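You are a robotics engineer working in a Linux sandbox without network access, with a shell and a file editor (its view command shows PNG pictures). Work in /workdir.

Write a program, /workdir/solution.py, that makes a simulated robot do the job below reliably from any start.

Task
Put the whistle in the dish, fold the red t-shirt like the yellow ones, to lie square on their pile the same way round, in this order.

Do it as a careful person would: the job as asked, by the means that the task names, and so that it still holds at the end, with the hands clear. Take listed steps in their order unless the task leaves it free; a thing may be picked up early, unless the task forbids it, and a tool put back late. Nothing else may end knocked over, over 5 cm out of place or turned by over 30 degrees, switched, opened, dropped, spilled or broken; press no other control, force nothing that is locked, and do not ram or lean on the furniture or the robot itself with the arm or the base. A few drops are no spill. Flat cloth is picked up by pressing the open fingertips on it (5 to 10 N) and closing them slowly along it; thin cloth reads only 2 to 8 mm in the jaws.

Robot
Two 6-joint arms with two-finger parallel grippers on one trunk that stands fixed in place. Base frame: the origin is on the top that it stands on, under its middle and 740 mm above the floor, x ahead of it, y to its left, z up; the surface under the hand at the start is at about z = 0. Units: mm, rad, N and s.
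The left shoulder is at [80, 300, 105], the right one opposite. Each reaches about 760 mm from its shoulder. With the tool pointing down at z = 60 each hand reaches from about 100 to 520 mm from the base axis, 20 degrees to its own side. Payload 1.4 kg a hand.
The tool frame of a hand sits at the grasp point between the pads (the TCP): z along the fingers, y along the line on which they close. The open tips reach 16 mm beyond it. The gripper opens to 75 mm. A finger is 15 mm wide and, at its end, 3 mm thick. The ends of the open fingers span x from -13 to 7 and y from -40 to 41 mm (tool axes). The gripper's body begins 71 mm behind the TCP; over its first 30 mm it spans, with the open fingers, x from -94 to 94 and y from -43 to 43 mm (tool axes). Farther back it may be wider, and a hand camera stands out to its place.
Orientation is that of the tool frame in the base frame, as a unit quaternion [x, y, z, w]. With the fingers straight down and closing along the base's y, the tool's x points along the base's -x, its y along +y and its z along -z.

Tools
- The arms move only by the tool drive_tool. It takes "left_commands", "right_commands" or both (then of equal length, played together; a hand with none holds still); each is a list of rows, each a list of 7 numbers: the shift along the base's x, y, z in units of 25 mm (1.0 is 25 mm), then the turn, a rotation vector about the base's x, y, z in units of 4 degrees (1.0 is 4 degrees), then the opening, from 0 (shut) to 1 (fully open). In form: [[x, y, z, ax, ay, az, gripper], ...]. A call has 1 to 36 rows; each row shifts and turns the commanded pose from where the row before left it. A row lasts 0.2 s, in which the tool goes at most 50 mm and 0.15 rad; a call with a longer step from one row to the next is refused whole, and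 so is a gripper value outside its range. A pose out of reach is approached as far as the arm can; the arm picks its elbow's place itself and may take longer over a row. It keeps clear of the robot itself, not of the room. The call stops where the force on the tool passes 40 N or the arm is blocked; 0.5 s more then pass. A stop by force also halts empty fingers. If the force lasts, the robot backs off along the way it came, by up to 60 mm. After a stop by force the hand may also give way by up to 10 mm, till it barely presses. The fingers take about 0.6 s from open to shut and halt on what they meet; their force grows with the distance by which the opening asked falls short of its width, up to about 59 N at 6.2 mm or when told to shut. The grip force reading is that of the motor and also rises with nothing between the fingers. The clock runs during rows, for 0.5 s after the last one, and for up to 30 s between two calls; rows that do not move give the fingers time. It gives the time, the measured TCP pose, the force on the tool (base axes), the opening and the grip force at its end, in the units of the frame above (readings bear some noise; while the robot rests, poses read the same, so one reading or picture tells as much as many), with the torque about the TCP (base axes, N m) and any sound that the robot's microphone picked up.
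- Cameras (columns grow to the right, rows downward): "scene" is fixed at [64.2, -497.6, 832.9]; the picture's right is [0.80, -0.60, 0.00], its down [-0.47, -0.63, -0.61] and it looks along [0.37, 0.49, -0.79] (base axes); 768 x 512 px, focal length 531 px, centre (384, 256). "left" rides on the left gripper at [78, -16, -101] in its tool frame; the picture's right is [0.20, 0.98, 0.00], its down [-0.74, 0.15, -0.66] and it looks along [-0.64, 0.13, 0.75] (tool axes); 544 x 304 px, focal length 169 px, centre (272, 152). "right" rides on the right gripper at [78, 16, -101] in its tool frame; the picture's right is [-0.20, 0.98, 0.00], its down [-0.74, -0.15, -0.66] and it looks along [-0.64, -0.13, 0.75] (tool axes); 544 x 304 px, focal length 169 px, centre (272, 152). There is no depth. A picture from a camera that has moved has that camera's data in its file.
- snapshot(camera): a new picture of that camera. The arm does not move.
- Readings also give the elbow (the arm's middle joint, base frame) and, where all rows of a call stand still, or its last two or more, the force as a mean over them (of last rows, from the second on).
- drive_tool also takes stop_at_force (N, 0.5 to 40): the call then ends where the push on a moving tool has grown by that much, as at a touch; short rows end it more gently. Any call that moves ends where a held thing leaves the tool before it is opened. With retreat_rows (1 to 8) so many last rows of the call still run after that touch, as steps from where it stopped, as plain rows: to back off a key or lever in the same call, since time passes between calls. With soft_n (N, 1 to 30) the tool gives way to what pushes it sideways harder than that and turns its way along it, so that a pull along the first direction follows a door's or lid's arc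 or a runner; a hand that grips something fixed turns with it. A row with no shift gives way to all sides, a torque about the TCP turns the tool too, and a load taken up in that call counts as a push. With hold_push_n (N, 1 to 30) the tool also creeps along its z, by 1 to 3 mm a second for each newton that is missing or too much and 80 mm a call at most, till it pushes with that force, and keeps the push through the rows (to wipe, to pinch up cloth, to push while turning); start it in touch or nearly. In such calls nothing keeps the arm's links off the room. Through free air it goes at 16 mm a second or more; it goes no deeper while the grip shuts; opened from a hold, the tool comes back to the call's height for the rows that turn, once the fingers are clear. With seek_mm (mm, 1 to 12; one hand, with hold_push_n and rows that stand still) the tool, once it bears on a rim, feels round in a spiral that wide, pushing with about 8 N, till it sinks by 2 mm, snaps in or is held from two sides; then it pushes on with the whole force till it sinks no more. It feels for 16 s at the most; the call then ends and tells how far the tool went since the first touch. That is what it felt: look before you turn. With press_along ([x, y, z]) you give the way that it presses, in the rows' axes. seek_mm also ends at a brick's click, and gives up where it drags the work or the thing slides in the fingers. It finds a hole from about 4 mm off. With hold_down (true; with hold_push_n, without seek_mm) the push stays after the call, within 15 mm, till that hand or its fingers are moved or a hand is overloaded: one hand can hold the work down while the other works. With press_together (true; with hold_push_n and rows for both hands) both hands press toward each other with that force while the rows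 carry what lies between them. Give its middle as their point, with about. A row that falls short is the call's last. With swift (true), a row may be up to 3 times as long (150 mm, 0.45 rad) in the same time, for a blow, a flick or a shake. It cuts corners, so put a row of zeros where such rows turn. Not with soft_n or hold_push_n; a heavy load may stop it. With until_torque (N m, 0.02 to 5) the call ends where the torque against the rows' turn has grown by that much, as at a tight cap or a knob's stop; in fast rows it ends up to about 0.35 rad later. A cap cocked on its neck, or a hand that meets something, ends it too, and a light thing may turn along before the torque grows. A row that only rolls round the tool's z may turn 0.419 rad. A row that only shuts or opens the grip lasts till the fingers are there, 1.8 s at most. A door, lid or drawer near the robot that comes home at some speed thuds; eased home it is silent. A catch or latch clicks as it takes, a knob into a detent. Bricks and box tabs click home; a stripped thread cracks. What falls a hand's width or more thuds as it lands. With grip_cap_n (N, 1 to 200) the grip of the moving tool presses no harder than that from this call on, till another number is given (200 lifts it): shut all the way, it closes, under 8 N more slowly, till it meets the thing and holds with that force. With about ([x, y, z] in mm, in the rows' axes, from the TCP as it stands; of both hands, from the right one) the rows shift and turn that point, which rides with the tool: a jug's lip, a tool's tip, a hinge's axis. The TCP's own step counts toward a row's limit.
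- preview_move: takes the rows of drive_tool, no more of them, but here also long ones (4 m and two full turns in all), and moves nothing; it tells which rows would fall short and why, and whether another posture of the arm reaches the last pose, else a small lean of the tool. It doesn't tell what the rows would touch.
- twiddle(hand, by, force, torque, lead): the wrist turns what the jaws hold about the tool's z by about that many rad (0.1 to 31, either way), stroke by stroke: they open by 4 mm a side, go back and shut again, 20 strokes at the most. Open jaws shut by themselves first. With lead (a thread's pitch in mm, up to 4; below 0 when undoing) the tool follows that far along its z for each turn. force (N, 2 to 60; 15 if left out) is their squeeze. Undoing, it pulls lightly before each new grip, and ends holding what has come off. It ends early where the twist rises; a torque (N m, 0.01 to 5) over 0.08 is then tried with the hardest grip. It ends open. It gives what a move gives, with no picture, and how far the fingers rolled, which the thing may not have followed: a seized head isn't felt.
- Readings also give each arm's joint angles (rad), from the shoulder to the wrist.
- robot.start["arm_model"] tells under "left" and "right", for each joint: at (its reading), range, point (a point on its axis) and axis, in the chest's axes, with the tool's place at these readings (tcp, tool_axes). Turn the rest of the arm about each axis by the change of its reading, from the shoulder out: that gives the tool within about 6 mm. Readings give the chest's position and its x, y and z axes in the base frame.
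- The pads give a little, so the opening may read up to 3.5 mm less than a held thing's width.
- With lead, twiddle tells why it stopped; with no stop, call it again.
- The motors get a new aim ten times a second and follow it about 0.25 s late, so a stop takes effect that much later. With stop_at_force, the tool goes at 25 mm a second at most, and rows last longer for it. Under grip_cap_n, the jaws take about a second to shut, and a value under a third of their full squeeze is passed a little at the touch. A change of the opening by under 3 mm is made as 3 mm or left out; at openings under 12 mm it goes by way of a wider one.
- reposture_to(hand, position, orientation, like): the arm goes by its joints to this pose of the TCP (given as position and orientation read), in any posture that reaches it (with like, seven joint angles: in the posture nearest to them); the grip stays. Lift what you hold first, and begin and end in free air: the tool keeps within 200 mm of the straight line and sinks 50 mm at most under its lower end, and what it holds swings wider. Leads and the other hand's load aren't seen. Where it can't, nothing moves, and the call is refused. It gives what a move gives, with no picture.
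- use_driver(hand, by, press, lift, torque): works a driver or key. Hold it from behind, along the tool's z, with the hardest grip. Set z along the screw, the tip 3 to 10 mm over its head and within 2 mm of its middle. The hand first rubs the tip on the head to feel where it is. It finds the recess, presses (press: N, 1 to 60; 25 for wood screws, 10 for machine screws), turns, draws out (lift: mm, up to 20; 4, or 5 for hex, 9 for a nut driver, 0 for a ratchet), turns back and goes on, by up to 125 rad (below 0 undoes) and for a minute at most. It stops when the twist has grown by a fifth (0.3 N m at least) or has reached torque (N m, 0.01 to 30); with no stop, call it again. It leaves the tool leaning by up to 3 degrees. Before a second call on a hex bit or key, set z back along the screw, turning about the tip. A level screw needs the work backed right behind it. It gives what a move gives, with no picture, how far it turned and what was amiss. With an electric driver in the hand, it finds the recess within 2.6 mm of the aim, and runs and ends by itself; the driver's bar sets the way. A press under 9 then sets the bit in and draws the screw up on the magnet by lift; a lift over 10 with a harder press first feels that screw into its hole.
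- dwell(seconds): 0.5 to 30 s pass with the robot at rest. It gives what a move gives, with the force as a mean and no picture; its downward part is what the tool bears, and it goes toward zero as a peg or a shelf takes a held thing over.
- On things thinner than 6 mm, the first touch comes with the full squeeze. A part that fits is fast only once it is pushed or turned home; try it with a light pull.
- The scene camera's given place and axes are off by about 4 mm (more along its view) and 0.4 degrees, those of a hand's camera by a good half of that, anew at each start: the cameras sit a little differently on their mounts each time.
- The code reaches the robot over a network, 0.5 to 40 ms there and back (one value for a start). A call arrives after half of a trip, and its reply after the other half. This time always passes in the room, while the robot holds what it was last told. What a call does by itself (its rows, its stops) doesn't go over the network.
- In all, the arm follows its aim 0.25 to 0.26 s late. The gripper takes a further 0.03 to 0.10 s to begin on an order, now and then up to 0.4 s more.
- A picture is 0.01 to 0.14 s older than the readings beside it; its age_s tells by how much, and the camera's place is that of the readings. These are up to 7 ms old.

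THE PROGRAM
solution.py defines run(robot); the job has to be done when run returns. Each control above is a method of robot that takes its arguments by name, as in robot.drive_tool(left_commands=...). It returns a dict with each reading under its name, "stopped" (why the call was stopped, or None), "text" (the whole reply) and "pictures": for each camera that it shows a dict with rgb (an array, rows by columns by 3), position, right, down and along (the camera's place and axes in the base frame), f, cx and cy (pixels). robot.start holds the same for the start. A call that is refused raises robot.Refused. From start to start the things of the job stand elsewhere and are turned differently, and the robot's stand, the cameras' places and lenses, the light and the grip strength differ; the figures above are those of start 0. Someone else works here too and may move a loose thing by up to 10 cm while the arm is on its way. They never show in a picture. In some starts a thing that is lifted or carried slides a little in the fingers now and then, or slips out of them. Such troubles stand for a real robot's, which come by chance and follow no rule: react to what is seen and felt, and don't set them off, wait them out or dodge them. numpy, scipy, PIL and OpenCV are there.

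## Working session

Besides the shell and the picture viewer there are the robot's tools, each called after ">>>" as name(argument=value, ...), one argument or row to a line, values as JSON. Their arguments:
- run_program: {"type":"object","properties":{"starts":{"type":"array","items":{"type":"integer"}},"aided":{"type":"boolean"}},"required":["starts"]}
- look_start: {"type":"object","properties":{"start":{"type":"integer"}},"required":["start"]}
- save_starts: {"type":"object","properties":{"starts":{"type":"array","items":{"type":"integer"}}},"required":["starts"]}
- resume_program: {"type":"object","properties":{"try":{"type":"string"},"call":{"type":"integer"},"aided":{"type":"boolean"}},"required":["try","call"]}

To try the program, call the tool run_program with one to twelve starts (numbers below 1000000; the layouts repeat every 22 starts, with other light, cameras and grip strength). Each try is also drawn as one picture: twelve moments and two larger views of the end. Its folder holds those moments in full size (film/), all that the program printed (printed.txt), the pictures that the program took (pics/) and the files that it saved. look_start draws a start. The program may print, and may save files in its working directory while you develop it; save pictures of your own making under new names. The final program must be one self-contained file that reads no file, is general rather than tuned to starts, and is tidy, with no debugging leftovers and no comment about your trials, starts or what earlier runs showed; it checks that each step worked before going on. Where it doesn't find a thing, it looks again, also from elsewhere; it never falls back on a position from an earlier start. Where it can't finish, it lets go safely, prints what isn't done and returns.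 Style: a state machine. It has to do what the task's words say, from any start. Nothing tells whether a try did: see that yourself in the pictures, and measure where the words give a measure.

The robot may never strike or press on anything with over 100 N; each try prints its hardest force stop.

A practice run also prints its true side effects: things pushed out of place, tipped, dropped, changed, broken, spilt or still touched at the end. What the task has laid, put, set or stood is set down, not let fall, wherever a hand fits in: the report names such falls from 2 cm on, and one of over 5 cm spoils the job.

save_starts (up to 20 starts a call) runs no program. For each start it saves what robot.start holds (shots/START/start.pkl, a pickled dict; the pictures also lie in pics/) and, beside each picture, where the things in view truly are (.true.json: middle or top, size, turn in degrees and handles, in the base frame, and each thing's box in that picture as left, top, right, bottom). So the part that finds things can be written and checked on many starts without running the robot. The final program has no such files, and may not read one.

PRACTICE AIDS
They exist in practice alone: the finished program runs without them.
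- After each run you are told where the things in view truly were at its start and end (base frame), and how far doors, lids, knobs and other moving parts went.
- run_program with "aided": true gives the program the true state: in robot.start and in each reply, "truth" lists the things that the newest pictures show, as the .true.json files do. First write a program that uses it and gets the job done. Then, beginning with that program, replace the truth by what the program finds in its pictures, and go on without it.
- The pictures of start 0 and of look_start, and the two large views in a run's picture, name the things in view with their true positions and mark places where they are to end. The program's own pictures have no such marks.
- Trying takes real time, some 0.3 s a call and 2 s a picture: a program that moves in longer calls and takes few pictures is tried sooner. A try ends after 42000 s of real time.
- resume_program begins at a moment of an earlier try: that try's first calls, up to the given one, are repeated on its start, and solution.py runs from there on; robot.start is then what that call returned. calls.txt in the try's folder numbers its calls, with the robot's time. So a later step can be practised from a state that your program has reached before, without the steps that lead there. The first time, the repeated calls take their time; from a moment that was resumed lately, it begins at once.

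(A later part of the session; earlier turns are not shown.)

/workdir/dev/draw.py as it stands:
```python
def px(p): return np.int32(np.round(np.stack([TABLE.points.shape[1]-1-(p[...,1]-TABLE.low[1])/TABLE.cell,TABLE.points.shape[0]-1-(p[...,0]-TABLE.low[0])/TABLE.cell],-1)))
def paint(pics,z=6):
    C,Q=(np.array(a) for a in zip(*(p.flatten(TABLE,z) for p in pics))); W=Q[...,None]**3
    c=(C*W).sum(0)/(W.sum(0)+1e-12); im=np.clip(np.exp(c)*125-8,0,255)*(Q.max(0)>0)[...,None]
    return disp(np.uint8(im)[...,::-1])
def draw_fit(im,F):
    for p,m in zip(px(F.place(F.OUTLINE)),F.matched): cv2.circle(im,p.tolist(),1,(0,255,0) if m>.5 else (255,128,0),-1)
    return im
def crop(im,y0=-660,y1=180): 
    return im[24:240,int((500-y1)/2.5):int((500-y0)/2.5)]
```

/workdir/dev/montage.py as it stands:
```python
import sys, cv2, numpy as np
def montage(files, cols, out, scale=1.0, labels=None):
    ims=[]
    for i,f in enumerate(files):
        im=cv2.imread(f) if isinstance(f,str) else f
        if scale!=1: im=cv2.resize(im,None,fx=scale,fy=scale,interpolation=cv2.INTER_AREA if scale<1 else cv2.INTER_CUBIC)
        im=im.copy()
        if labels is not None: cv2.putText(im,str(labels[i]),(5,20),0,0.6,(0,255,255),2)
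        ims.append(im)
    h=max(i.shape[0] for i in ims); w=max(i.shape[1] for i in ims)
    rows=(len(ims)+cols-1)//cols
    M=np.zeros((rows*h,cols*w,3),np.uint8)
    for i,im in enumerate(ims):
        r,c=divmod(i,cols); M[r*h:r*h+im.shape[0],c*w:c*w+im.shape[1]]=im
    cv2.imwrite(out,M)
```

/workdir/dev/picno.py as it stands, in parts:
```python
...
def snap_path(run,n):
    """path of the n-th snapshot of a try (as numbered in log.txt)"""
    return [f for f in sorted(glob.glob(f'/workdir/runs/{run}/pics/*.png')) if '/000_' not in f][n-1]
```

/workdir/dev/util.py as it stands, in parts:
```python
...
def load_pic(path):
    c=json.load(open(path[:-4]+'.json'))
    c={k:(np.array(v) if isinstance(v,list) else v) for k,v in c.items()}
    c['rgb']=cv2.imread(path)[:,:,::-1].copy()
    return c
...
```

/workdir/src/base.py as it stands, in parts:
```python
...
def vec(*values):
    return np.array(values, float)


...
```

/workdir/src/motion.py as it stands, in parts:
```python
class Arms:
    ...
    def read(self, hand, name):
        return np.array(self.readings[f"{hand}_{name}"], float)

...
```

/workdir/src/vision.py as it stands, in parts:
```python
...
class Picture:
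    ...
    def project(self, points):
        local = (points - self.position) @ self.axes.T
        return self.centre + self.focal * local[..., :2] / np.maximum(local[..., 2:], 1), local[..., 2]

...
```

```bash
cd /workdir && cat dev/trace.py dev/armmodel.py dev/exp6.py dev/fitcaps.py dev/mock.py dev/chain.py dev/looks.py dev/lk.py dev/lib.py dev/picno.py dev/stackpics.py; ls runs | tr '\n' ' '
```

```text
# ---- development only: logs every call and saves the readings with each picture
import time as _time, builtins as _b, json as _json, pickle as _pickle
_LOG=[]
def log(*a):
    if not _LOG: _LOG.append(open('log.txt','w'))
    _b.print(*map(_fmt,a),file=_LOG[0],flush=True)
def _fmt(v):
    if isinstance(v,Block): return f"<{v.centre[0]:.0f},{v.centre[1]:.0f} {np.degrees(v.yaw):.0f}d {2*v.half[0]:.0f}x{2*v.half[1]:.0f}>"
    if isinstance(v,dict): return '{'+' '.join(f'{k}:{_fmt(x)}' for k,x in v.items())+'}'
    if isinstance(v,(list,tuple,np.ndarray)): return '['+','.join(_fmt(x) for x in v)+']'
    if isinstance(v,(float,np.floating)): return f'{v:.0f}' if abs(v)>=20 or np.isinf(v) or v==round(v) else f'{v:.2f}'
    return str(v)
class Traced:
    def __init__(self,robot):
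        self.r=robot; self.start=dict(robot.start); self.Refused=robot.Refused; self.w0=_time.time(); self.n=0; self.shots=0
        if 'left_position' not in self.start: self.start.update(robot.dwell(seconds=0.5))
        self.start.setdefault('arm_model',ARM_MODEL); self.last=self.start; self.truth=self.start.get('truth')
    def __getattr__(self,name):
        def call(**k):
            r=getattr(self.r,name)(**k); self.n+=1
            if r.get('truth'): self.truth=r['truth']
            if name=='preview_move':
                if 'short' in r['text']: log('   preview:',r['text'].replace('\n',' / ')[:200])
            elif name=='snapshot':
                self.shots+=1
                _json.dump({k_:v for k_,v in self.last.items() if k_ not in ('pictures','text','arm_model','truth')}|{'truth':self.truth,'camera':k['camera']},open(f'state_{self.shots:03d}.json','w'))
                s=self.shirt()
                log(f"[{self.n}] snap {self.shots} {k['camera']}",{a:s[a] for a in ('own_corners','neck','lies_open','top_z') if a in s} if s and k['camera']=='scene' else '')
            else:
                self.last=r; hs=[h for h in HANDS if h+'_commands' in k] or HANDS
                extra=[l[:160] for l in r['text'].split('\n') if not l.startswith(('left_','right_','time','chest')) and 'joints allow' not in l]
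                log(f"[{self.n}] w{_time.time()-self.w0:.0f} t{r['time']}",*[f"| {h[0]} {np.round(r[h+'_position']).astype(int).tolist()} F{np.round(r[h+'_force']).astype(int).tolist()} w{r[h+'_gripper_width']} g{r[h+'_grip_force']:.0f}" for h in hs],r['stopped'] or '',*extra)
            return r
        return call
    def shirt(self):
        for t in self.truth or []:
            if t['name']=='red t-shirt': return t
MAX_STATES=70; MAX_ACTIONS=11; STOP_ON_PILE=True
def peek(job):
    log('PEEK',job.robot.shots+1)
    for c in ('scene',)+HANDS: job.robot.snapshot(camera=c)
def dump(job,pictures,z=6):
    C,Q=(np.array(a) for a in zip(*(p.flatten(TABLE,z) for p in pictures))); W=Q[...,None]**3
    c=(C*W).sum(0)/(W.sum(0)+1e-12); im=np.uint8(np.clip(np.exp(c)*125-8,0,255)*(Q.max(0)>0)[...,None])
    job.dumps=getattr(job,'dumps',0)+1; f=job.fit; s=job.robot.shirt()
    _pickle.dump(dict(im=im,colours=np.float16(c),quality=np.float16(Q.max(0)),history=list(job.history),failures=job.failures,truth=job.robot.truth,call=job.robot.n,
        outline=f.place(f.shape.outline),matched=f.matched,score=f.score,shape=f.shape.name,pile=tuple(job.pile),dish=tuple(job.dish),front=job.front,errors=job.eyes.errors,grain=np.float16(job.eyes.grain),weight=job.eyes.weight>0),open(f'look_{job.dumps:02d}.pkl','wb'))
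    log('LOOK',job.dumps,'call',job.robot.n,job.history[-1:],f'{f.shape.name} {f.score:.2f} area {job.cloth.area:.0f} print {job.cloth.print.sum()*6.25:.0f} hidden {job.cloth.hidden:.2f} trust',[p.trust for p in pictures])

def poses(stops):
    for st in stops: log('     ',*[f"{h[0]} {_fmt(p.position.round())} z{_fmt(p.axes[:,2].round(1))} y{_fmt(p.axes[:,1].round(1))}" for h,p in st.items()])
ARM_MODEL={'left': {'point': [[60.0, 300.0, -40.9], [80.0, 299.8, 0.0], [80.0, 299.8, 0.0], [193.2, 298.7, 238.5], [444.9, 296.3, 254.5], [483.8, 295.9, 180.1], [443.9, 296.1, 145.2]], 'range': [[-2.58309, 3.01942], [-1.53589, 2.05949], [0.0, 0.0], [0.03491, 3.05433], [-1.53589, 1.53589], [0.03491, 3.10669], [-2.05949, 2.05949]]}, 'right': {'point': [[60.0, -300.0, -40.9], [80.0, -299.8, 0.0], [80.0, -299.8, 0.0], [197.0, -298.5, 236.7], [448.8, -295.9, 251.9], [485.9, -295.5, 176.7], [445.3, -295.7, 142.7]], 'range': [[-2.58309, 3.01942], [-1.53589, 2.05949], [0.0, 0.0], [0.03491, 3.05433], [-1.53589, 1.53589], [0.03491, 3.10669], [-2.05949, 2.05949]]}}
LAYOUTS={(394, -366): 0, (316, -334): 1, (371, -285): 2, (318, -468): 3, (401, -391): 4, (437, -344): 5, (355, -298): 6, (384, -338): 7, (363, -368): 8, (304, -411): 9, (339, -436): 10, (372, -365): 11, (373, -298): 12, (383, -329): 13, (352, -320): 14, (409, -349): 15, (303, -384): 16, (416, -367): 17, (360, -314): 18, (407, -368): 19, (366, -228): 20, (359, -272): 21}
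def run(robot):
    raw=robot; robot=Traced(robot); A=Arms(robot)
    seed=int(abs(robot.start['pictures']['scene']['position'][0])*10); rng=np.random.default_rng(seed)
    up={h:Pose(*A.kin[h].forward(vec(0.9 if h=='left' else 0,0,1.2,1.3,0,0)),.5) for h in HANDS}
    A.move(up,pace=A.QUICK,by_joints=True)
    out=[]
    def ask(kind,goals,via=None):
        rows=A.through(([via] if via else [])+[goals],by_joints=True,pace=(90,.35))
        rows=rows[::-1][::1+(len(rows)-1)//36][::-1]
        try: t=raw.preview_move(**A.commands(rows,{h:A.pose(h) for h in rows[0]}))['text']
        except robot.Refused as e: t='REFUSED '+str(e)
        out.append(dict(kind=kind,q={h:A.kin[h].inverse(*rows[-1][h][:2])[0].tolist() for h in goals},n=len(rows),text=t,
            path=[{h:A.kin[h].inverse(*r[h][:2])[0].tolist() for h in r} for r in rows]))
    k=A.kin['right']; n=0
    while n<130:
        a=rng.uniform(-1.2,1.2); p=k.base+heading(a)*rng.uniform(70,200)+UP*rng.choice([20,20,60,120])
        R=turn(heading(a-np.pi/2)*rng.uniform(-.6,.4))@tool_frame(a+rng.uniform(-1.9,1.9))
        if k.inverse(p,R)[1]<.1: continue
        n+=1; v=p+heading(a)*120+UP*20
        ask('base',{'right':Pose(p,R,.5)},{'right':Pose(v,R,.5)})
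    n=0
    while n<130:
        c=vec(rng.uniform(130,480),rng.uniform(-250,150),rng.choice([20,20,60,250])); d=heading(np.pi/2+rng.uniform(-1.9,1.9))*rng.uniform(40,130)
        G={}
        for h,p in (('left',c+d),('right',c-d)):
            R=A.kin[h].tilted(p,tool_frame(A.kin[h].azimuth(p)+rng.uniform(-1.8,1.8)))
            if A.kin[h].inverse(p,R)[1]>.09 and np.linalg.norm((p-A.kin[h].base)[:2])>200: G[h]=Pose(p,R,.5)
        if len(G)<2: continue
        n+=1
        ask('pair',G)
    _json.dump(out,open('previews.json','w'))
import json,re,collections,sys
sys.path[:0]=['/workdir/src','/workdir/dev']
from base import *
from armmodel import ARM_MODEL
K={h:Kinematics(h,ARM_MODEL[h]) for h in HANDS}
D=sum([json.load(open(f'/workdir/runs/009_start{s}/previews.json')) for s in range(4)],[])
names=['base','shoulder','upper','elbow','fore','wrist','swing','motor','body','rail','cam','finger','tip']
def spheres(h,q):
    P,R=K[h].links(np.array(q)); s=-K[h].sign
    S=[(K[h].base+UP*30,0),(K[h].base+UP*65,0),(P[0],1)]
    S+=[(P[0]+(P[1]-P[0])*t,2) for t in (.2,.4,.6,.8)]+[(P[1],3)]
    S+=[(P[1]+(P[2]-P[1])*t,4) for t in (.2,.4,.6,.8)]+[(P[2],5),(P[3],6)]
    T=lambda *v:P[4]+R@vec(*v)
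    S+=[(T(0,0,-160),7),(T(0,0,-120),7),(T(0,0,-85),8),(T(0,40,-85),9),(T(0,-40,-85),9),(T(80,-16*s,-101),10),(T(45,-8*s,-101),12),(T(0,0,-45),11),(T(0,0,-5),12)]
    return np.array([x for x,_ in S]),np.array([i for _,i in S])
X=[];Y=[];kind=[]
for d in D:
    t=d['text']
    if d['kind']=='base':
        if 'short' in t and 'body' not in t: continue
        M=np.min([np.linalg.norm((lambda P:P[12:,None]-P[None,:6])(spheres('right',r['right'])[0]),axis=2) for r in d['path'][-3:]],0)
        I=spheres('right',d['q']['right'])[1]; X.append((M,I[12:],I[:6])); Y.append('short' in t); kind.append(0)
    else:
        if 'short' in t and 'other arm' not in t: continue
        M=np.min([np.linalg.norm(spheres('left',r['left'])[0][:,None]-spheres('right',r['right'])[0][None],axis=2) for r in d['path'][-5:]],0)
        I=spheres('right',d['q']['right'])[1]; X.append((M,I,I)); Y.append('short' in t); kind.append(1)
Y=np.array(Y); kind=np.array(kind)
r0=vec(45,45,35,45,32,40,40,35,40,25,20,30,20)
def clr(r): return np.array([(M-r[a][:,None]-r[b][None]).min() for M,a,b in X])
def loss(r): c=clr(r); return np.logaddexp(0,np.where(Y,c,-c)/3).sum()+((r-r0)**2).sum()/200
r=optimize.minimize(loss,r0,method='L-BFGS-B').x; c=clr(r)
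print(dict(zip(names,r.round())))
for k in (0,1):
    m=kind==k; print(k,'acc',np.mean((c[m]<0)==Y[m]),'max clearance of a meeting',np.sort(c[m&Y])[-6:].round(),'min of a clear',np.sort(c[m&~Y])[:6].round())
"""Kinematics-only stand-in for the robot with a flat picture world, to catch errors before a slow run."""
import pickle, json, sys, numpy as np, importlib.util, os, cv2, glob, time
from scipy.spatial.transform import Rotation
sys.path[:0]=['/workdir/src','/workdir/dev']
from base import Kinematics, vec
from armmodel import ARM_MODEL
from util import load_pic
KIN={h:Kinematics(h,ARM_MODEL[h]) for h in ('left','right')}
CAM={'left':(vec(78,-16,-100.3),vec(.203,.979,0),vec(-.643,.133,.754)),'right':(vec(77.7,14.8,-100.5),vec(-.203,.979,0),vec(-.643,-.133,.754))}
def H(c,z): 
    K=np.array([[c['f'],0,c['cx']-.5],[0,c['f'],c['cy']-.5],[0,0,1]]); R=np.array([c['right'],c['down'],c['along']])
    return K@R@np.array([[1,0,0],[0,1,0],[0,0,z]]-np.outer(c['position'],[0,0,1]))
rng=np.random.default_rng(0); g=cv2.GaussianBlur(rng.normal(0,1,(700,400)),(0,0),2.5); TEX=np.uint8(np.dstack([125+g/g.std()*5]*3)); FRONT=float(os.environ.get('FRONT',570))
TEX[:,int((FRONT+100)/2):]=(170,120,80); TM=np.array([[2,0,-100],[0,2,-850],[0,0,1.]])
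RED,WHITE,YEL=(170,55,45),(215,205,195),(190,150,40)
def rect(x,y,a,b,yaw=0): 
    c,s=np.cos(yaw),np.sin(yaw); return np.array([(a,b),(-a,b),(-a,-b),(a,-b)])/2@np.array([[c,s],[-s,c]])+(x,y)
def render(c,things,size):
    im=cv2.warpPerspective(TEX,H(c,0)@TM,size,borderValue=(150,100,70))
    for poly,z,col in things:
        uv=H(c,z)@np.c_[poly,np.ones(len(poly))].T
        if uv[2].min()>5: cv2.fillPoly(im,[np.int32((uv[:2]/uv[2]).T*16)],col,cv2.LINE_AA,4)
        else:
            m=np.zeros((700,400),np.uint8); cv2.fillPoly(m,[np.int32((poly-(-100,-850))/2)],255); m=cv2.warpPerspective(m,H(c,z)@TM,size); im[m>127]=col
    return im
PX,PY=eval(os.environ.get('PILE','285,209'))
class Refused(Exception): pass
class Mock:
    Refused=Refused
    def __init__(s,m):
        s.start=pickle.load(open(f'/workdir/shots/4/start.pkl','rb')); s.start['truth']=None
        s.r={k:v for k,v in s.start.items()}; s.pre={}; s.k=0; s.held=False; s.cam=load_pic('/workdir/shots/0/pics/000_scene.png')
        y=min(PY-88-45,60)-30; yf=min(y,-25)
        S=lambda sh,x,y:(sh.corners[:,:2]+(x,y),5,RED); pr=lambda x,y,z=5:(rect(x,y,70,70),z,WHITE)
        heap=[(rect(390,-380,170,170,.5),5,RED)]
        s.seq=[heap,heap,[(rect(330,y-160,120,330,.1),5,RED)],[(np.array([(330,y),(270,y-200),(330,y-470),(390,y-200)]),5,RED)],[S(m.HEM_RIGHT,130,y-470)],[S(m.BY_SLEEVES,130,y-225),pr(220,y-225)],
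               [S(m.HEM_LEFT,130,y+15)],[S(m.SIDEWAYS,245,y+20)],[S(m.SIDEWAYS,245,y+20),pr(245,y-250)],[(np.maximum(m.SIDEWAYS.corners[:,:2],(-92,-999))+(245,yf+24),5,RED)],
               [(rect(245,yf+24-215,185,430),5,RED)],[(rect(245,min(y+40,40)-110,185,222),5,RED)],[(rect(PX,PY,222,185),58,RED),pr(PX+40,PY,58)]]
    def drive_tool(s,left_commands=None,right_commands=None,swift=False,**kw):
        r=dict(s.r)
        if left_commands and right_commands: assert len(left_commands)==len(right_commands)
        for h,rows in (('left',left_commands),('right',right_commands)):
            if not rows: continue
            assert 1<=len(rows)<=36
            p=np.array(r[h+'_position'],float); R=Rotation.from_quat(r[h+'_orientation'])
            p[2]-=s.pre.pop(h,0)
            if kw.get('hold_push_n'): s.pre[h]=12 if kw['hold_push_n']>4 else 6
            for row in rows:
                d=np.array(row[:3])*25; rv=np.radians(np.array(row[3:6])*4); f=3 if swift else 1
                assert np.linalg.norm(d)<=50*f and np.linalg.norm(rv)<=.15*f and 0<=row[6]<=1,(d,rv)
                p=p+d; R=Rotation.from_rotvec(rv)*R
                q,mg=KIN[h].inverse(p,R.as_matrix())
                if mg<0 and (q[2]<.45 or np.delete(np.minimum(q-KIN[h].low,KIN[h].high-q),2).min()<0): print('MOCK unreachable',h,p.round(),q.round(2))
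            q=q.copy(); q[[0,4,5]]*=KIN[h].sign; q[4]+=np.pi/2; r[h+'_joint angles']=list(np.insert(q,2,0))
            r[h+'_position']=list(map(float,p.round(1))); r[h+'_orientation']=list(map(float,R.as_quat())); r[h+'_gripper_width']=max(17 if s.k==0 else 3,75*row[6]); r[h+'_grip_force']=15 if row[6]==0 else 0
        held=r['left_grip_force']+r['right_grip_force']>5
        if s.held and not held: s.k=min(s.k+1,len(s.seq)-1)
        s.held=held
        r['time']=round(r['time']+.5+.2*len(rows or left_commands),1); r['pictures']={}
        r['stopped']=None; r['text']=''; s.r=r
        return s.r
    def snapshot(s,camera):
        things=[(rect(PX,PY,270,220),8,(200,150,100))]+[(rect(PX,PY,216,178),z,YEL) for z in (14,30,46)]+[(rect(PX+50,PY,60,90),46,WHITE),(rect(506,265,100,70),16,(210,210,210)),
                (rect(506,265,51,19) if s.k else rect(488,130,51,19,1),11,(230,110,40))]+s.seq[s.k]
        if camera=='scene': c=dict(s.cam); c['rgb']=render(c,things,(768,512))
        else:
            p=np.array(s.r[camera+'_position']); R=Rotation.from_quat(s.r[camera+'_orientation']).as_matrix(); o,r,a=CAM[camera]
            c=dict(position=p+R@o,right=R@r,down=R@np.cross(a,r),along=R@a,f=169,cx=272,cy=152); c['rgb']=render(c,things,(544,304))
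        return {'stopped':None,'pictures':{camera:c}}
    def dwell(s,seconds): return s.r
    def preview_move(s,**k): return {'text':'ok'}
if __name__=='__main__':
    spec=importlib.util.spec_from_file_location('sol','/workdir/solution.py'); m=importlib.util.module_from_spec(spec); spec.loader.exec_module(m)
    os.makedirs('/tmp/mock',exist_ok=True); os.chdir('/tmp/mock')
    m.run(Mock(m))
import sys,glob,re
for d in sorted(glob.glob(f'/workdir/runs/{sys.argv[1]}_start*'),key=lambda d:int(d.split('start')[-1])):
    if sys.argv[2:] and d.split('start')[-1] not in sys.argv[2:]: continue
    o=[]; T=open(d+'/log.txt').read()
    for l in T.split('\n'):
        m=re.match(r'LOOK (\d+) call (\d+) \[(.*?)\] (.*) (\S+) area (\d+) print (\d+)',l)
        if m: o.append(f"{m[1]}:{m[3].replace(' side','')[:5]}>"+(f"{dict(zip(('by sleeves','hem right','hem left','sideways'),'TRLS')).get(m[4],m[4])}{m[5][1:]}{'U' if int(m[7])>900 else 'D'}" if float(m[5])>.2 else '-'))
        elif l.startswith('TROUBLE'): o.append('!'+l[8:48])
        elif l.startswith(('first fold','squared','ON PILE')): o.append('('+l.replace('first fold: ','').replace('squared ','')+')')
    print(d.split('start')[-1],re.findall(r' w(\d+) t',T)[-1]+'s',' '.join(o))
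"""looks.py RUN [starts...]: one row of looks per start"""
exec(open('/workdir/dev/lib.py').read()); exec(open('/workdir/dev/draw.py').read())
import re
run=sys.argv[1]; dirs=[d for d in sorted(glob.glob(f'/workdir/runs/{run}_start*')) if len(sys.argv)<3 or d.split('start')[-1] in sys.argv[2:]]
first=int(os.environ.get('FROM',1)); cols=int(os.environ.get('COLS',5)); ims=[]; lab=[]; sc=float(os.environ.get('SC',1))
Y0,Y1=eval(os.environ.get('YS','-620,120'))
for d in dirs:
    fs=sorted(glob.glob(d+'/look_*.pkl')); fs=fs[first-1:] if first>0 else fs[first:]
    prev=None
    for f in fs:
        L=pickle.load(open(f,'rb'))
        if prev==L['history'] and not os.environ.get('ALL'): continue
        if not re.search(os.environ.get('ONLY',''),(L['history'] or [''])[-1]): prev=L['history']; continue
        prev=L['history']
        im=disp(L['im'][...,::-1])
        if not os.environ.get('NOFIT'):
            for p,m in zip(px(L['outline'])[::2],L['matched'][::2]): cv2.circle(im,p.tolist(),1,(0,255,0) if m>.5 else (255,128,0),-1)
        for t in L['truth'] or []:
            if t['name']=='red t-shirt':
                for k,p in enumerate(t['own_corners']+[t['neck']]): cv2.putText(im,'HHSSN'[k],(px(np.array(p))+(-3,3)).tolist(),0,.35,(255,255,255),1)
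        im=crop(im,Y0,Y1)[16:]
        im=cv2.resize(im,None,fx=sc,fy=sc,interpolation=cv2.INTER_CUBIC)
        cv2.putText(im,f"{d.split('start')[-1]}.{int(f[-6:-4])} {(L['history'] or [''])[-1]} > {L.get('shape','')} {L['score']:.2f}",(3,13),0,.45,(0,255,255),1); ims.append(im)
montage(ims,cols,'/workdir/dev/m0.png')
exec(open('/workdir/dev/lib.py').read())
class Flat:
    def __init__(s,L): s.L=L
    def flatten(s,grid,z): return np.float32(s.L['colours']),np.float32(s.L['quality'])
def looks(d): return [pickle.load(open(f,'rb')) for f in sorted(glob.glob(d+'/look_*.pkl'))]
def cloth_of(L): return Cloth(View([Flat(L)],6))
def shirt_of(L): return next((t for t in L['truth'] or [] if t['name']=='red t-shirt'),None)
import sys; sys.path.insert(0,'/workdir/dev')
from util import *
log=print
for _f in ('src/base.py','src/plan.py','src/motion.py','src/vision.py','src/things.py','src/shirt.py','dev/armmodel.py'):
    if os.path.exists('/workdir/'+_f): exec(open('/workdir/'+_f).read())
KIN={h:Kinematics(h,ARM_MODEL[h]) for h in HANDS}
def disp(im): return np.ascontiguousarray(im[::-1,::-1])
import glob
def snap_path(run,n):
    """path of the n-th snapshot of a try (as numbered in log.txt)"""
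    return [f for f in sorted(glob.glob(f'/workdir/runs/{run}/pics/*.png')) if '/000_' not in f][n-1]
"""stackpics.py RUN starts: scene crops round the pile and hand views during the last stack"""
exec(open('/workdir/dev/lib.py').read())
from picno import snap_path
import re
run=sys.argv[1]; rows=[]
for s in sys.argv[2:]:
    d=f'{run}_start{s}'; L=open(f'/workdir/runs/{d}/log.txt').read(); L=L[L.rindex('STATE stack'):]
    snaps=re.findall(r'snap (\d+) (\w+)',L); ims=[]
    sc=[n for n,c in snaps if c=='scene'][:4]
    m=re.search(r'pile <(\d+),(\d+)',open(f'/workdir/runs/{d}/log.txt').read()); c3=vec(float(m[1]),float(m[2])-10,120)
    for n in sc:
        c=load_pic(snap_path(d,int(n))); R=np.array([c['right'],c['down'],c['along']]); l=R@(c3-np.array(c['position'])); u,v=(l[:2]/l[2]*c['f']+(c['cx'],c['cy'])).astype(int)
        im=np.pad(c['rgb'],((150,150),(150,150),(0,0)))[v+30:v+250,u+35:u+265,::-1]; ims.append(cv2.resize(im,(318,304),interpolation=cv2.INTER_CUBIC))
    n=[n for n,c in snaps if c=='left'][-1]
    ims.append(load_pic(snap_path(d,int(n)))['rgb'][:,122:422,::-1][::-1,::-1]); ims+= [np.zeros_like(ims[0])]*(5-len(ims))
    rows.append(np.hstack(ims))
w=max(r.shape[1] for r in rows); cv2.imwrite('/workdir/dev/m0.png',np.vstack([np.pad(r,((0,0),(0,w-r.shape[1]),(0,0))) for r in rows]))
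003_start4 004_start4 005_start20 005_start27 005_start4 006_start16 006_start20 006_start21 006_start22 006_start24 006_start27 006_start28 006_start29 006_start37 006_start39 006_start4 006_start8 007_start26 007_start3 007_start8 007_start9 008_start4 009_start0 009_start1 009_start2 009_start3 010_start4 011_start4 012_start4 013_start4 014_start4 015_start4 016_start4 017_start4 018_start4 019_start4 020_start4 021_start4 022_start4 023_start4 024_start4 025_start4 026_start4 027_start4 028_start4 029_start4 030_start4 031_start4 032_start4 033_start4 034_start4 035_start4 036_start4 037_start4 038_start44 038_start46 038_start47 038_start48 038_start52 038_start53 038_start54 038_start55 038_start57 038_start62 038_start64 038_start65 039_start67 039_start69 039_start71 039_start72 039_start73 039_start75 039_start78 039_start80 039_start81 039_start82 039_start83 039_start85 040_start100 040_start102 040_start103 040_start108 040_start109 040_start88 040_start90 040_start91 040_start92 040_start96 040_start97 040_start98 
```

```bash
cd /workdir && python3 dev/chain.py 040; FROM=-3 COLS=6 SC=1.0 YS=-560,300 python3 dev/looks.py 040 92 97 108 109; sed -n '/STATE fold_in_half/,$p' runs/040_start92/log.txt | cut -c1-230 | head -70
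```

```text
88 4341s 1:>- 2:drag>- 3:ends>R.86U 4:sleev>T.83U 5:diago>L.84U 6:side>S.83U 7:first>S.82U 8:first>S.70U 9:diago>L.82U 10:side>S.44U 11:diago>- 12:drag>-
90 4379s !the whistle is not in the jaws 1:>- 2:drag>- 3:drag>- 4:ends>- 5:sleev>R.45U 6:drag>- 7:ends>T.72D 8:diago>L.64D 9:side>S.80U 10:first>S.88D (collar 93 hem 265 117169) !a hand is empty 11:first>S.90D (collar 96 hem 259 117038) 12:secon>- (<250,-219 81d 424x183> [7.35,6.31] 0.96) !a hand fell short of its goal 13:secon>- (<250,-219 81d 424x183> [7.55,6.27] 0.96) !a hand fell short of its goal !in let_go a hand fell short of its goal !in let_go a hand fell short of its goal 14:secon>- (<252,-218 81d 427x183> [6.49,3.61] 0.95) !stopped in row 13 (right hand): the forc 15:secon>- 16:drag>L.21D
91 3834s 1:>- 2:drag>- 3:drag>- 4:ends>- 5:drag>- 6:drag>- 7:ends>L.84D 8:side>S.84U 9:first>S.71D (collar 88 hem 240 105369) 10:secon>- (<240,-246 82d 416x179> [10.94,7.93] 0.96) !a hand fell short of its goal !in let_go a hand fell short of its goal !in let_go a hand fell short of its goal !a hand fell short of its goal 11:secon>- (<238,-128 72d 349x173> [75,26] 0.89) 12:drag>R.27U 13:drag>-
92 4492s !the whistle is not in the jaws !stopped in row 2 (left hand): the held t 1:>- 2:drag>- 3:ends>R.83U 4:sleev>T.77D 5:diago>L.78D 6:side>S.84D 7:side>S.81U 8:first>S.77D (collar 89 hem 272 114000) 9:secon>- (<255,-215 83d 418x169> [10.97,3.84] 0.97) !a hand fell short of its goal !in let_go a hand fell short of its goal !in let_go a hand fell short of its goal 10:secon>- (<254,-174 86d 410x167> [8.23,5.43] 0.95) 11:half>- (<241,-84 82d 186x177> [9.58,8.02] 0.94) 12:drag>- 13:drag>-
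96 3902s 1:>- 2:drag>- 3:drag>- 4:ends>- 5:sleev>S.37U 6:diago>R.44U 7:sleev>S.41U 8:diago>R.36U 9:drag>L.36U 10:ends>- 11:drag>- 12:ends>T.81U
97 4327s 1:>- 2:drag>- 3:ends>R.89U 4:sleev>T.77D 5:diago>L.71D 6:side>S.82D 7:side>S.84D 8:diago>L.82D 9:side>S.81U 10:first>S.78D (collar 83 hem 231 108331) !a hand is empty 11:first>S.79D (collar 87 hem 222 107894) 12:secon>- (<235,-260 86d 419x174> [8.86,4.49] 0.97) 13:half>- (<233,-160 86d 198x208> [9.30,3.24] 0.92)
98 4538s !the whistle is not in the jaws 1:>- 2:drag>L.25D 3:ends>R.87U 4:sleev>T.84D 5:diago>L.70D 6:side>S.66D 7:side>S.90U 8:first>S.82D (collar 95 hem 258 114625) 9:secon>- (<235,-266 85d 429x177> [10.30,3.24] 0.97) !a hand fell short of its goal !in let_go a hand fell short of its goal !in let_go a hand fell short of its goal 10:secon>- (<242,-257 84d 413x179> [13.68,7.71] 0.96) !a hand fell short of its goal !in let_go a hand fell short of its goal !in let_go a hand fell short of its goal !a hand fell short of its goal !stopped in row 1 (left hand): the arm wa 11:secon>- 12:drag>- 13:drag>- 14:ends>L.90D
100 4264s 1:>- 2:drag>L.31D 3:ends>R.88U 4:sleev>T.73D 5:diago>L.70D 6:side>S.83D 7:side>S.87U 8:first>S.82D (collar 88 hem 227 105062) 9:secon>- (<235,-223 85d 418x165> [8.37,6.38] 0.96) !a hand fell short of its goal !in let_go a hand fell short of its goal !in let_go a hand fell short of its goal 10:secon>- (<231,-206 88d 406x162> [12.60,4.42] 0.96) 11:drag>- 12:drag>- 13:ends>R.33U
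102 4009s 1:>- 2:drag>- 3:ends>R.88U 4:sleev>T.81D 5:diago>L.74U 6:side>S.87D 7:side>S.82U 8:first>S.90D (collar 87 hem 256 114888) 9:secon>- (<240,-228 82d 430x169> [10.90,2.80] 0.97) !a hand fell short of its goal 10:secon>- (<240,-228 83d 430x167> [10.39,5.31] 0.98) !a hand fell short of its goal 11:secon>- (<240,-228 82d 430x170> [11.09,2.53] 0.97) !a hand fell short of its goal 12:secon>- 13:drag>- 14:drag>- 15:ends>S.59D
103 4916s 1:>- 2:drag>- 3:drag>- 4:ends>T.81D 5:diago>L.71D !a hand is empty 6:diago>S.90D 7:side>S.80U 8:first>S.69D (collar 72 hem 249 104194) 9:secon>- (<252,-211 82d 416x170> [10.53,6.48] 0.95) !a hand fell short of its goal !in let_go a hand fell short of its goal 10:secon>- (<259,-208 81d 422x173> [10.60,1.97] 0.95) !a hand fell short of its goal !in let_go a hand fell short of its goal !in let_go a hand fell short of its goal 11:secon>- (<266,-171 79d 410x165> [10.13,3.66] 0.94) !a hand fell short of its goal !in let_go a hand fell short of its goal !in let_go a hand fell short of its goal 12:secon>- 13:drag>- 14:drag>- 15:ends>R.34U 16:sleev>T.67D
108 3707s 1:>- 2:drag>L.25U 3:ends>R.84U 4:sleev>T.81D 5:diago>L.83D 6:side>S.85D 7:side>S.87U 8:first>S.85D (collar 89 hem 253 109588) 9:secon>- (<241,-224 85d 423x162> [9.10,3.41] 0.98) !a hand fell short of its goal 10:secon>- (<241,-224 85d 423x162> [8.63,3.29] 0.98) !a hand fell short of its goal 11:secon>- (<241,-224 85d 423x162> [9.08,3.36] 0.98) !a hand fell short of its goal 12:secon>- 13:drag>- 14:drag>- 15:ends>L.90D
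109 3830s 1:>- 2:drag>- 3:ends>R.86U 4:sleev>T.78D 5:diago>L.82D 6:side>S.83D 7:side>S.85U 8:first>S.79D (collar 95 hem 242 111900) 9:secon>- (<239,-233 83d 428x180> [9.42,3.84] 0.97) !a hand fell short of its goal 10:secon>- (<239,-232 83d 429x179> [8.52,4.25] 0.97) !stopped in row 3 (left hand): the arm wa 11:secon>- (<239,-232 82d 428x179> [8.75,4.62] 0.97) !stopped in row 3 (left hand): the arm wa 12:secon>- 13:drag>- !a hand is empty 14:drag>- 15:drag>- 16:drag>-
STATE fold_in_half
[204] w3309 t304.0 | l [312, -167, 83] F[-3, 2, -1] w22.4 g0 | r [219, -132, 73] F[-1, -1, 0] w22.8 g0 
[205] snap 80 left 
  rehearse left 1 [2.12,6.60,-0]
[206] snap 81 right 
  rehearse right 0.30 [-4.96,-4.67,-0]
[207] w3312 t305.8 | l [365, -37, 79] F[-1, 1, -1] w41.6 g0 | r [198, -15, 90] F[0, -2, 0] w40.9 g0 
[208] snap 82 left 
  aim left [1,-0,0] wrong 0 4056
[209] snap 83 right 
  aim right [0,-12,-0] wrong 0 4177
[210] w3316 t307.9 | l [364, -37, 31] F[-1, 1, -1] w41.6 g0 | r [201, -20, 31] F[-1, 0, 0] w40.9 g0 
[211] w3561 t322.0 | l [352, -44, 22] F[4, -2, 8] w3.3 g13 | r [221, -29, 14] F[-2, 1, 7] w3.0 g58 
turn [[340,-42,0],[219,-25,0]] {left:[318,-163,0] right:[215,-135,0]} [32,253,0] 0.27 0.52
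      l [336,-81,124] z[-0.10,-0.50,-0.90] y[1,0.20,-0.20] r [221,-64,121] z[0.50,0,-0.90] y[-0.80,0.40,-0.40]
      l [342,-38,124] z[0,-0.20,-1] y[1,0.30,-0.10] r [226,-22,121] z[0.50,0.20,-0.80] y[-0.80,0.40,-0.40]
      l [348,5,124] z[0,-0.10,-1] y[1,0.30,-0] r [231,20,121] z[0.50,0.20,-0.80] y[-0.80,0.10,-0.50]
      l [354,47,124] z[0,-0.10,-1] y[1,0.30,-0] r [236,63,121] z[0.50,0.30,-0.80] y[-0.90,0.10,-0.50]
      l [359,89,124] z[0,-0,-1] y[1,0.30,0] r [242,106,121] z[0.50,0.50,-0.70] y[-0.90,0.10,-0.50]
      l [365,132,124] z[0,-0,-1] y[1,0.30,0] r [247,150,121] z[0.50,0.50,-0.70] y[-0.80,0.20,-0.50]
      l [371,175,124] z[0,0.10,-1] y[1,0.30,0] r [252,193,121] z[0.40,0.80,-0.50] y[-0.90,0.20,-0.40]
      l [362,117,173] z[0.10,-0,-1] y[1,0.30,0.10] r [247,137,168] z[0.60,0.60,-0.50] y[-0.80,0.50,-0.40]
      l [351,43,197] z[0.10,-0.30,-0.90] y[1,0.30,0] r [240,64,191] z[0.60,0.50,-0.70] y[-0.80,0.40,-0.50]
      l [338,-37,190] z[0,-0.50,-0.90] y[0.80,0.60,-0.30] r [232,-13,185] z[0.50,0.40,-0.70] y[-0.90,0.40,-0.40]
      l [327,-106,155] z[-0.10,-0.60,-0.80] y[0.80,0.40,-0.40] r [225,-79,151] z[0.50,0.50,-0.70] y[-0.90,0.30,-0.30]
      l [318,-153,98] z[-0.20,-0.60,-0.80] y[0.80,0.40,-0.50] r [221,-123,96] z[0.40,0.40,-0.80] y[-0.90,0.30,-0.30]
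      l [316,-170,28] z[-0.20,-0.50,-0.80] y[0.80,0.40,-0.40] r [219,-136,28] z[0.40,0.50,-0.70] y[-0.90,0.30,-0.30]
[212] w3587 t323.4 | l [329, -75, 114] F[0, 0, 0] w3.0 g12 | r [216, -66, 114] F[0, 0, -1] w3.0 g58 
[213] w3608 t324.6 | l [344, -27, 131] F[-2, 1, -2] w2.6 g10 | r [226, -22, 123] F[0, -3, -1] w3.0 g58  right hand out of reach, approached as far as the arm can: row 3 (row 3: the arm would meet the other arm; short by 5.0 mm and
TROUBLE a hand fell short of its goal
[214] w3625 t325.5 | l [353, -27, 127] F[2, -3, 1] w2.6 g9  left hand out of reach, approached as far as the arm can: row 2 (row 2: the arm would meet the other arm; short by 24.0 mm and 0.052 rad) the left forearm leant on someth
TROUBLE in let_go a hand fell short of its goal
[215] w3641 t326.3 | r [226, -22, 123] F[0, -2, -1] w3.0 g58  right hand out of reach, approached as far as the arm can: row 1 (row 1: the arm would meet the other arm; short by 8.0 mm and 0.105 rad) the left forearm leant on some
TROUBLE in let_go a hand fell short of its goal
STATE inspect
[216] w3677 t329.1 | l [384, 196, 466] F[2, 1, 4] w22.8 g0  the right forearm leant on something, up to 10 N
[217] w3694 t332.4 | r [258, -548, 369] F[0, 0, 0] w22.1 g0 
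[218] snap 84 scene {own_corners:[[266,23,23],[285,16,22],[236,-284,28],[304,-269,6]] neck:[265,-377,2] lies_open:0.44 top_z:49}
[219] snap 85 left 
[220] snap 86 right 
LOOK 10 call 220 [second side] hem right -0.03 area 66006 print 0 hidden 0.01 trust [1,1,1]
squared <254,-174 86d 410x167> [8.23,5.43] 0.95
STATE fold_in_half
[221] w3703 t338.7 | l [302, -160, 80] F[0, 0, 0] w22.8 g0 | r [206, -135, 75] F[0, 0, 0] w22.1 g0 
[222] snap 87 left 
  rehearse left 1 [2.02,6.46,-0]
[223] snap 88 right 
  rehearse right 1 [-1.79,8.36,-0]
[224] w3706 t340.4 | l [334, 4, 77] F[-2, 2, -2] w41.6 g0 | r [199, 6, 87] F[-1, 0, 1] w40.9 g0 
[225] snap 89 left 
  aim left [-1,0,0] wrong 0 3955
[226] snap 90 right 
  aim right [0,-1,0] wrong 0 3896
[227] w3711 t342.5 | l [341, -4, 39] F[0, 0, 0] w41.6 g0 | r [200, 11, 34] F[0, 0, 1] w40.9 g0 
[228] w3829 t351.7 | l [330, -10, 20] F[2, -1, 7] w2.3 g11 | r [224, 7, 13] F[-2, 0, 7] w3.6 g18 
turn [[311,-4,0],[221,10,0]] {left:[308,-153,0] right:[202,-137,0]} [13.35,214,0] 0.16 0.05
      l [309,-41,120] z[-0.20,-0.40,-0.90] y[0.90,0.20,-0.30] r [223,-29,120] z[0.50,0,-0.90] y[-0.90,-0.10,-0.50]
      l [314,3,120] z[-0.10,-0.20,-1] y[1,0.20,-0.20] r [225,14,120] z[0.50,0.20,-0.80] y[-0.80,-0.10,-0.60]
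      l [317,46,120] z[-0.10,-0.20,-1] y[1,0.20,-0.20] r [228,57,120] z[0.50,0.20,-0.80] y[-0.80,-0.10,-0.60]
      l [319,88,120] z[-0.10,-0.10,-1] y[1,0.20,-0.10] r [231,100,120] z[0.60,0.30,-0.70] y[-0.80,-0,-0.60]
      l [322,131,120] z[-0.10,-0.10,-1] y[1,0.20,-0.10] r [233,143,120] z[0.70,0.40,-0.70] y[-0.70,0,-0.70]
      l [326,175,120] z[-0.10,-0.10,-1] y[0.80,0.60,-0.10] r [236,187,120] z[0.60,0.60,-0.60] y[-0.70,0.10,-0.70]
      l [323,119,167] z[-0,-0.20,-1] y[0.80,0.60,-0.20] r [231,132,167] z[0.60,0.50,-0.60] y[-0.80,0.30,-0.50]
      l [319,47,190] z[-0.10,-0.50,-0.90] y[0.80,0.50,-0.40] r [225,59,190] z[0.40,0.60,-0.70] y[-0.90,0.30,-0.30]
      l [314,-30,184] z[-0.20,-0.60,-0.80] y[0.80,0.40,-0.50] r [218,-17,184] z[0.40,0.60,-0.70] y[-0.90,0.20,-0.30]
      l [310,-97,150] z[-0.20,-0.50,-0.80] y[0.80,0.40,-0.40] r [212,-83,150] z[0.40,0.50,-0.80] y[-0.90,0.20,-0.40]
      l [307,-143,95] z[-0.20,-0.50,-0.80] y[0.80,0.40,-0.40] r [206,-129,95] z[0.40,0.40,-0.80] y[-0.90,0.20,-0.30]
      l [306,-159,28] z[-0.30,-0.50,-0.90] y[0.90,0.10,-0.30] r [204,-145,28] z[0.30,0.30,-0.90] y[-0.90,-0.20,-0.40]
[229] w3848 t353.0 | l [303, -36, 111] F[1, -1, 0] w2.3 g12 | r [218, -34, 110] F[0, 1, -2] w3.6 g18 
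[230] w3971 t359.6 | l [305, -162, 42] F[-3, 5, -1] w2.3 g11 | r [206, -142, 36] F[0, 0, 0] w3.6 g18  the left upper arm leant on something, up to 4 N
```

View /workdir/dev/m0.png

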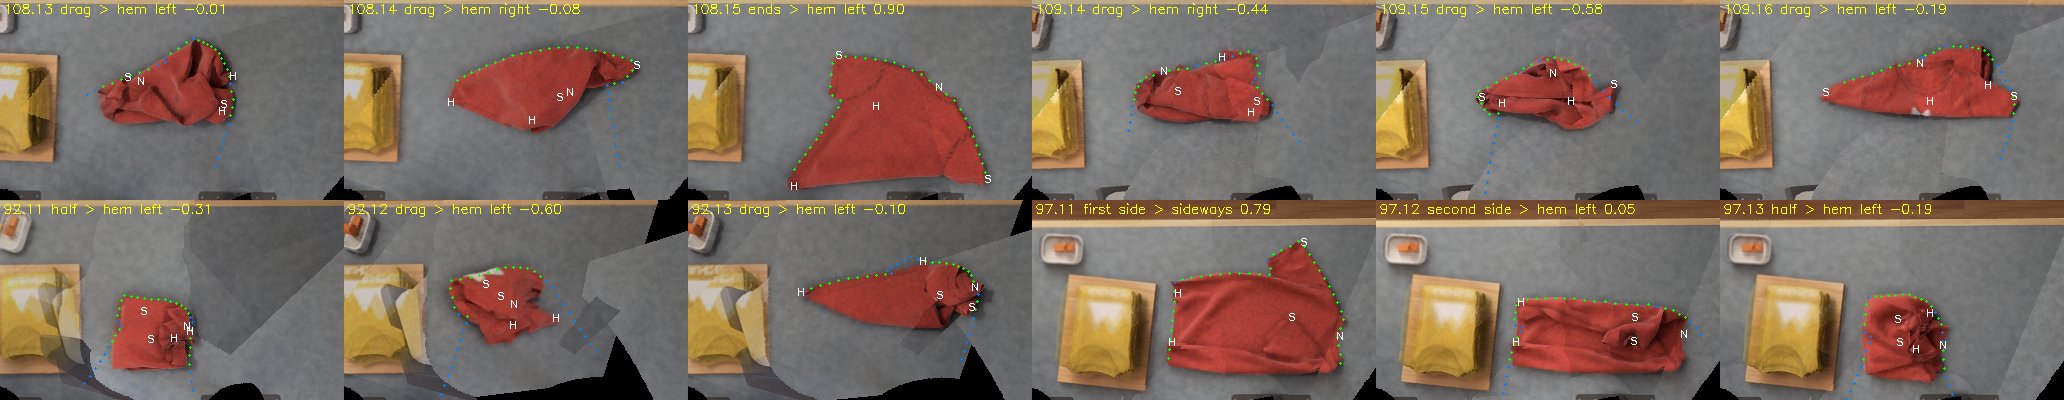

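```bash
cd /workdir && sed -n '/STATE fold_in_half/,$p' runs/040_start97/log.txt | cut -c1-200 | head -50; grep -n PEEK runs/040_start92/log.txt runs/040_start97/log.txt; cat dev/util.py dev/draw.py
```

```text
STATE fold_in_half
[246] w3884 t341.2 | l [296, -209, 74] F[2, -2, 0] w22.8 g0 | r [182, -198, 71] F[1, 1, 1] w22.8 g0 
[247] snap 110 left 
  rehearse left 1 [-11.06,-7.48,0]
[248] snap 111 right 
  rehearse right 0.30 [-0.05,5.61,-0]
[249] w3887 t342.7 | l [347, -58, 89] F[0, -1, 0] w41.0 g0 | r [170, -72, 90] F[0, 1, 1] w41.0 g0 
[250] snap 112 left 
  aim left [-3,0,0] wrong 0 4288
[251] snap 113 right 
  aim right [-5,29,0] wrong 0 3283
[252] w3902 t345.1 | l [341, -61, 31] F[-1, 0, 0] w41.0 g0 | r [162, -42, 27] F[0, 0, 10] w40.7 g0 
[253] w3973 t349.0 | l [330, -66, 22] F[0, 1, 3] w2.7 g9 | r [178, -49, 24] F[-2, 0, 4] w4.2 g16 
turn [[308,-82,0],[187,-66,0]] {left:[292,-218,0] right:[189,-204,0]} [14.87,238,0] 0.39 0.47
      l [315,-103,123] z[-0.10,-0.50,-0.90] y[1,0.20,-0.20] r [182,-77,123] z[0.40,0,-0.90] y[-0.90,0.30,-0.30]
      l [318,-56,123] z[-0.10,-0.30,-0.90] y[1,0.20,-0.20] r [185,-29,123] z[0.30,0.20,-0.90] y[-0.90,0.30,-0.20]
      l [321,-9,123] z[-0,-0.20,-1] y[1,0.20,-0.10] r [188,17,123] z[0.30,0.30,-0.90] y[-0.90,0.30,-0.20]
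      l [324,38,123] z[0,-0.10,-1] y[1,0.20,-0] r [192,60,123] z[0.30,0.50,-0.80] y[-0.90,0.30,-0.20]
      l [327,84,123] z[0,-0,-1] y[1,0.20,0] r [196,102,123] z[0.30,0.50,-0.80] y[-0.90,0.30,-0.20]
      l [330,130,123] z[0,0.10,-1] y[1,0.20,0] r [200,146,123] z[0.40,0.70,-0.70] y[-0.90,0.30,-0.20]
      l [325,74,172] z[0.10,-0.20,-1] y[1,0.20,0.10] r [197,90,172] z[0.50,0.60,-0.70] y[-0.90,0.30,-0.40]
      l [319,2,196] z[0.10,-0.30,-0.90] y[1,0.30,-0] r [194,18,196] z[0.40,0.60,-0.60] y[-0.90,0.30,-0.30]
      l [313,-76,189] z[0.10,-0.40,-0.90] y[1,0.30,0] r [191,-58,189] z[0.50,0.60,-0.60] y[-0.90,0.20,-0.40]
      l [307,-145,155] z[0.10,-0.50,-0.80] y[1,0.20,-0.10] r [189,-127,155] z[0.50,0.40,-0.70] y[-0.80,0.20,-0.50]
      l [304,-194,97] z[0.30,-0.40,-0.90] y[1,0.10,0.30] r [189,-180,97] z[0.50,0.20,-0.80] y[-0.80,-0.30,-0.60]
      l [303,-210,28] z[0,-0.50,-0.90] y[1,0.20,-0.10] r [188,-201,28] z[0.30,0.10,-0.90] y[-0.90,-0.30,-0.30]
[254] w3998 t350.3 | l [310, -101, 114] F[-1, 2, -1] w2.7 g9 | r [179, -79, 122] F[0, 0, -2] w3.8 g16 
[255] w4119 t356.6 | l [299, -212, 43] F[1, -4, 0] w2.7 g9 | r [197, -196, 40] F[-1, 1, 2] w3.8 g15 
[256] w4140 t357.5 | l [302, -212, 33] F[0, -1, 1] w2.7 g10 | r [193, -195, 34] F[0, 1, 5] w3.8 g16 
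[257] w4163 t358.4 | l [304, -211, 26] F[0, -1, 2] w2.7 g9 | r [193, -195, 32] F[1, 1, 8] w4.2 g16 
PEEK 114
[258] snap 114 scene {own_corners:[[221,-185,21],[293,-221,14],[223,-152,20],[280,-146,11]] neck:[217,-257,2] lies_open:0.26 top_z:50}
[259] snap 115 left 
[260] snap 116 right 
[261] w4318 t366.2 | l [302, -192, 91] F[2, -2, 1] w22.4 g0 | r [178, -203, 99] F[1, -1, -2] w23.2 g0 
STATE inspect
[262] w4321 t370.0 | l [393, 204, 472] F[0, 0, 1] w22.4 g0 | r [256, -551, 370] F[0, 2, -2] w23.2 g0 
[263] snap 117 scene {own_corners:[[206,-189,30],[294,-226,38],[222,-150,22],[279,-146,11]] neck:[215,-257,2] lies_open:0.26 top_z:59}
[264] snap 118 left 
[265] snap 119 right 
[266] w4327 t373.1 | l [435, 330, 393] F[2, 2, 2] w22.4 g0 | r [356, -202, 327] F[0, 0, 0] w23.2 g0 
[267] snap 120 scene {own_corners:[[206,-189,30],[294,-226,38],[222,-150,22],[279,-146,11]] neck:[215,-257,2] lies_open:0.26 top_z:59}
[268] snap 121 left 
[269] snap 122 right 
LOOK 13 call 269 [half] hem left -0.19 area 38588 print 0 hidden 0.00 trust [1,1,1,1,1,1]
squared <233,-160 86d 198x208> [9.30,3.24] 0.92
runs/040_start92/log.txt:279:PEEK 74
runs/040_start92/log.txt:363:PEEK 91
runs/040_start97/log.txt:330:PEEK 101
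runs/040_start97/log.txt:376:PEEK 114
import pickle, json, numpy as np, cv2, sys, glob, os
sys.path.insert(0,'/workdir/dev')
from montage import montage
def load_pic(path):
    c=json.load(open(path[:-4]+'.json'))
    c={k:(np.array(v) if isinstance(v,list) else v) for k,v in c.items()}
    c['rgb']=cv2.imread(path)[:,:,::-1].copy()
    return c
def project(c,P):
    d=np.asarray(P,float)-c['position']
    z=d@c['along']
    return np.stack([c['cx']+c['f']*(d@c['right'])/z, c['cy']+c['f']*(d@c['down'])/z],-1), z
def top(c,z=0,x0=-100,x1=700,y0=-900,y1=550,res=2.0,grid=True):
    xs=np.arange(x1,x0,-res); ys=np.arange(y1,y0,-res)
    X,Y=np.meshgrid(xs,ys,indexing='ij')
    uv,d=project(c,np.stack([X,Y,np.full_like(X,z)],-1))
    uv[d<=1]=-10
    im=cv2.remap(c['rgb'][:,:,::-1],(uv[...,0]-.5).astype('f4'),(uv[...,1]-.5).astype('f4'),cv2.INTER_CUBIC)
    im=np.ascontiguousarray(im)
    if grid:
        for x in range(int(np.ceil(x0/100))*100,int(x1),100):
            for y in range(int(np.ceil(y0/100))*100,int(y1),100):
                p=(int((y1-y)/res),int((x1-x)/res)); cv2.drawMarker(im,p,(0,255,0),cv2.MARKER_CROSS,5,1)
            cv2.putText(im,str(x),(0,int((x1-x)/res)),0,0.35,(0,255,255),1)
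        for y in range(int(np.ceil(y0/100))*100,int(y1),100):
            cv2.putText(im,str(y),(int((y1-y)/res)-10,10),0,0.35,(0,255,255),1)
    return im
def px(p): return np.int32(np.round(np.stack([TABLE.points.shape[1]-1-(p[...,1]-TABLE.low[1])/TABLE.cell,TABLE.points.shape[0]-1-(p[...,0]-TABLE.low[0])/TABLE.cell],-1)))
def paint(pics,z=6):
    C,Q=(np.array(a) for a in zip(*(p.flatten(TABLE,z) for p in pics))); W=Q[...,None]**3
    c=(C*W).sum(0)/(W.sum(0)+1e-12); im=np.clip(np.exp(c)*125-8,0,255)*(Q.max(0)>0)[...,None]
    return disp(np.uint8(im)[...,::-1])
def draw_fit(im,F):
    for p,m in zip(px(F.place(F.OUTLINE)),F.matched): cv2.circle(im,p.tolist(),1,(0,255,0) if m>.5 else (255,128,0),-1)
    return im
def crop(im,y0=-660,y1=180): 
    return im[24:240,int((500-y1)/2.5):int((500-y0)/2.5)]
```

```bash
cd /workdir && cat > dev/snaps.py <<'EOF'
"""snaps.py RUNDIR x,y,z n1 n2 ...: crops of these snapshots round a point"""
exec(open('/workdir/dev/lib.py').read())
from picno import snap_path
def crop_at(d,n,c3,mm=float(os.environ.get('MM',190)),size=int(os.environ.get('SIZE',380))):
    c=load_pic(snap_path(d,int(n))); uv,z=project(c,c3); r=int(min(mm*c['f']/max(z,60),200)); u,v=np.clip(uv.astype(int),0,np.array(c['rgb'].shape[1::-1]))
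    im=np.pad(c['rgb'],((300,300),(300,300),(0,0)))[v+300-r:v+300+r,u+300-r:u+300+r,::-1]
    im=cv2.resize(im,(size,size),interpolation=cv2.INTER_CUBIC); cv2.putText(im,f"{d.split('start')[-1]} #{n}",(3,14),0,.5,(0,255,255),1); return im
if __name__=='__main__':
    ims=[]
    for spec in sys.argv[1:]:
        d,p,ns=spec.split(':'); ims+=[crop_at(d,n,vec(*eval(p))) for n in ns.split(',')]
    montage(ims,int(os.environ.get('COLS',4)),'/workdir/dev/m0.png')
EOF
python3 dev/snaps.py 040_start97:235,-180,20:104,114,117,122 040_start92:245,-110,20:84,91,94,99
```

```text
(no output)
```

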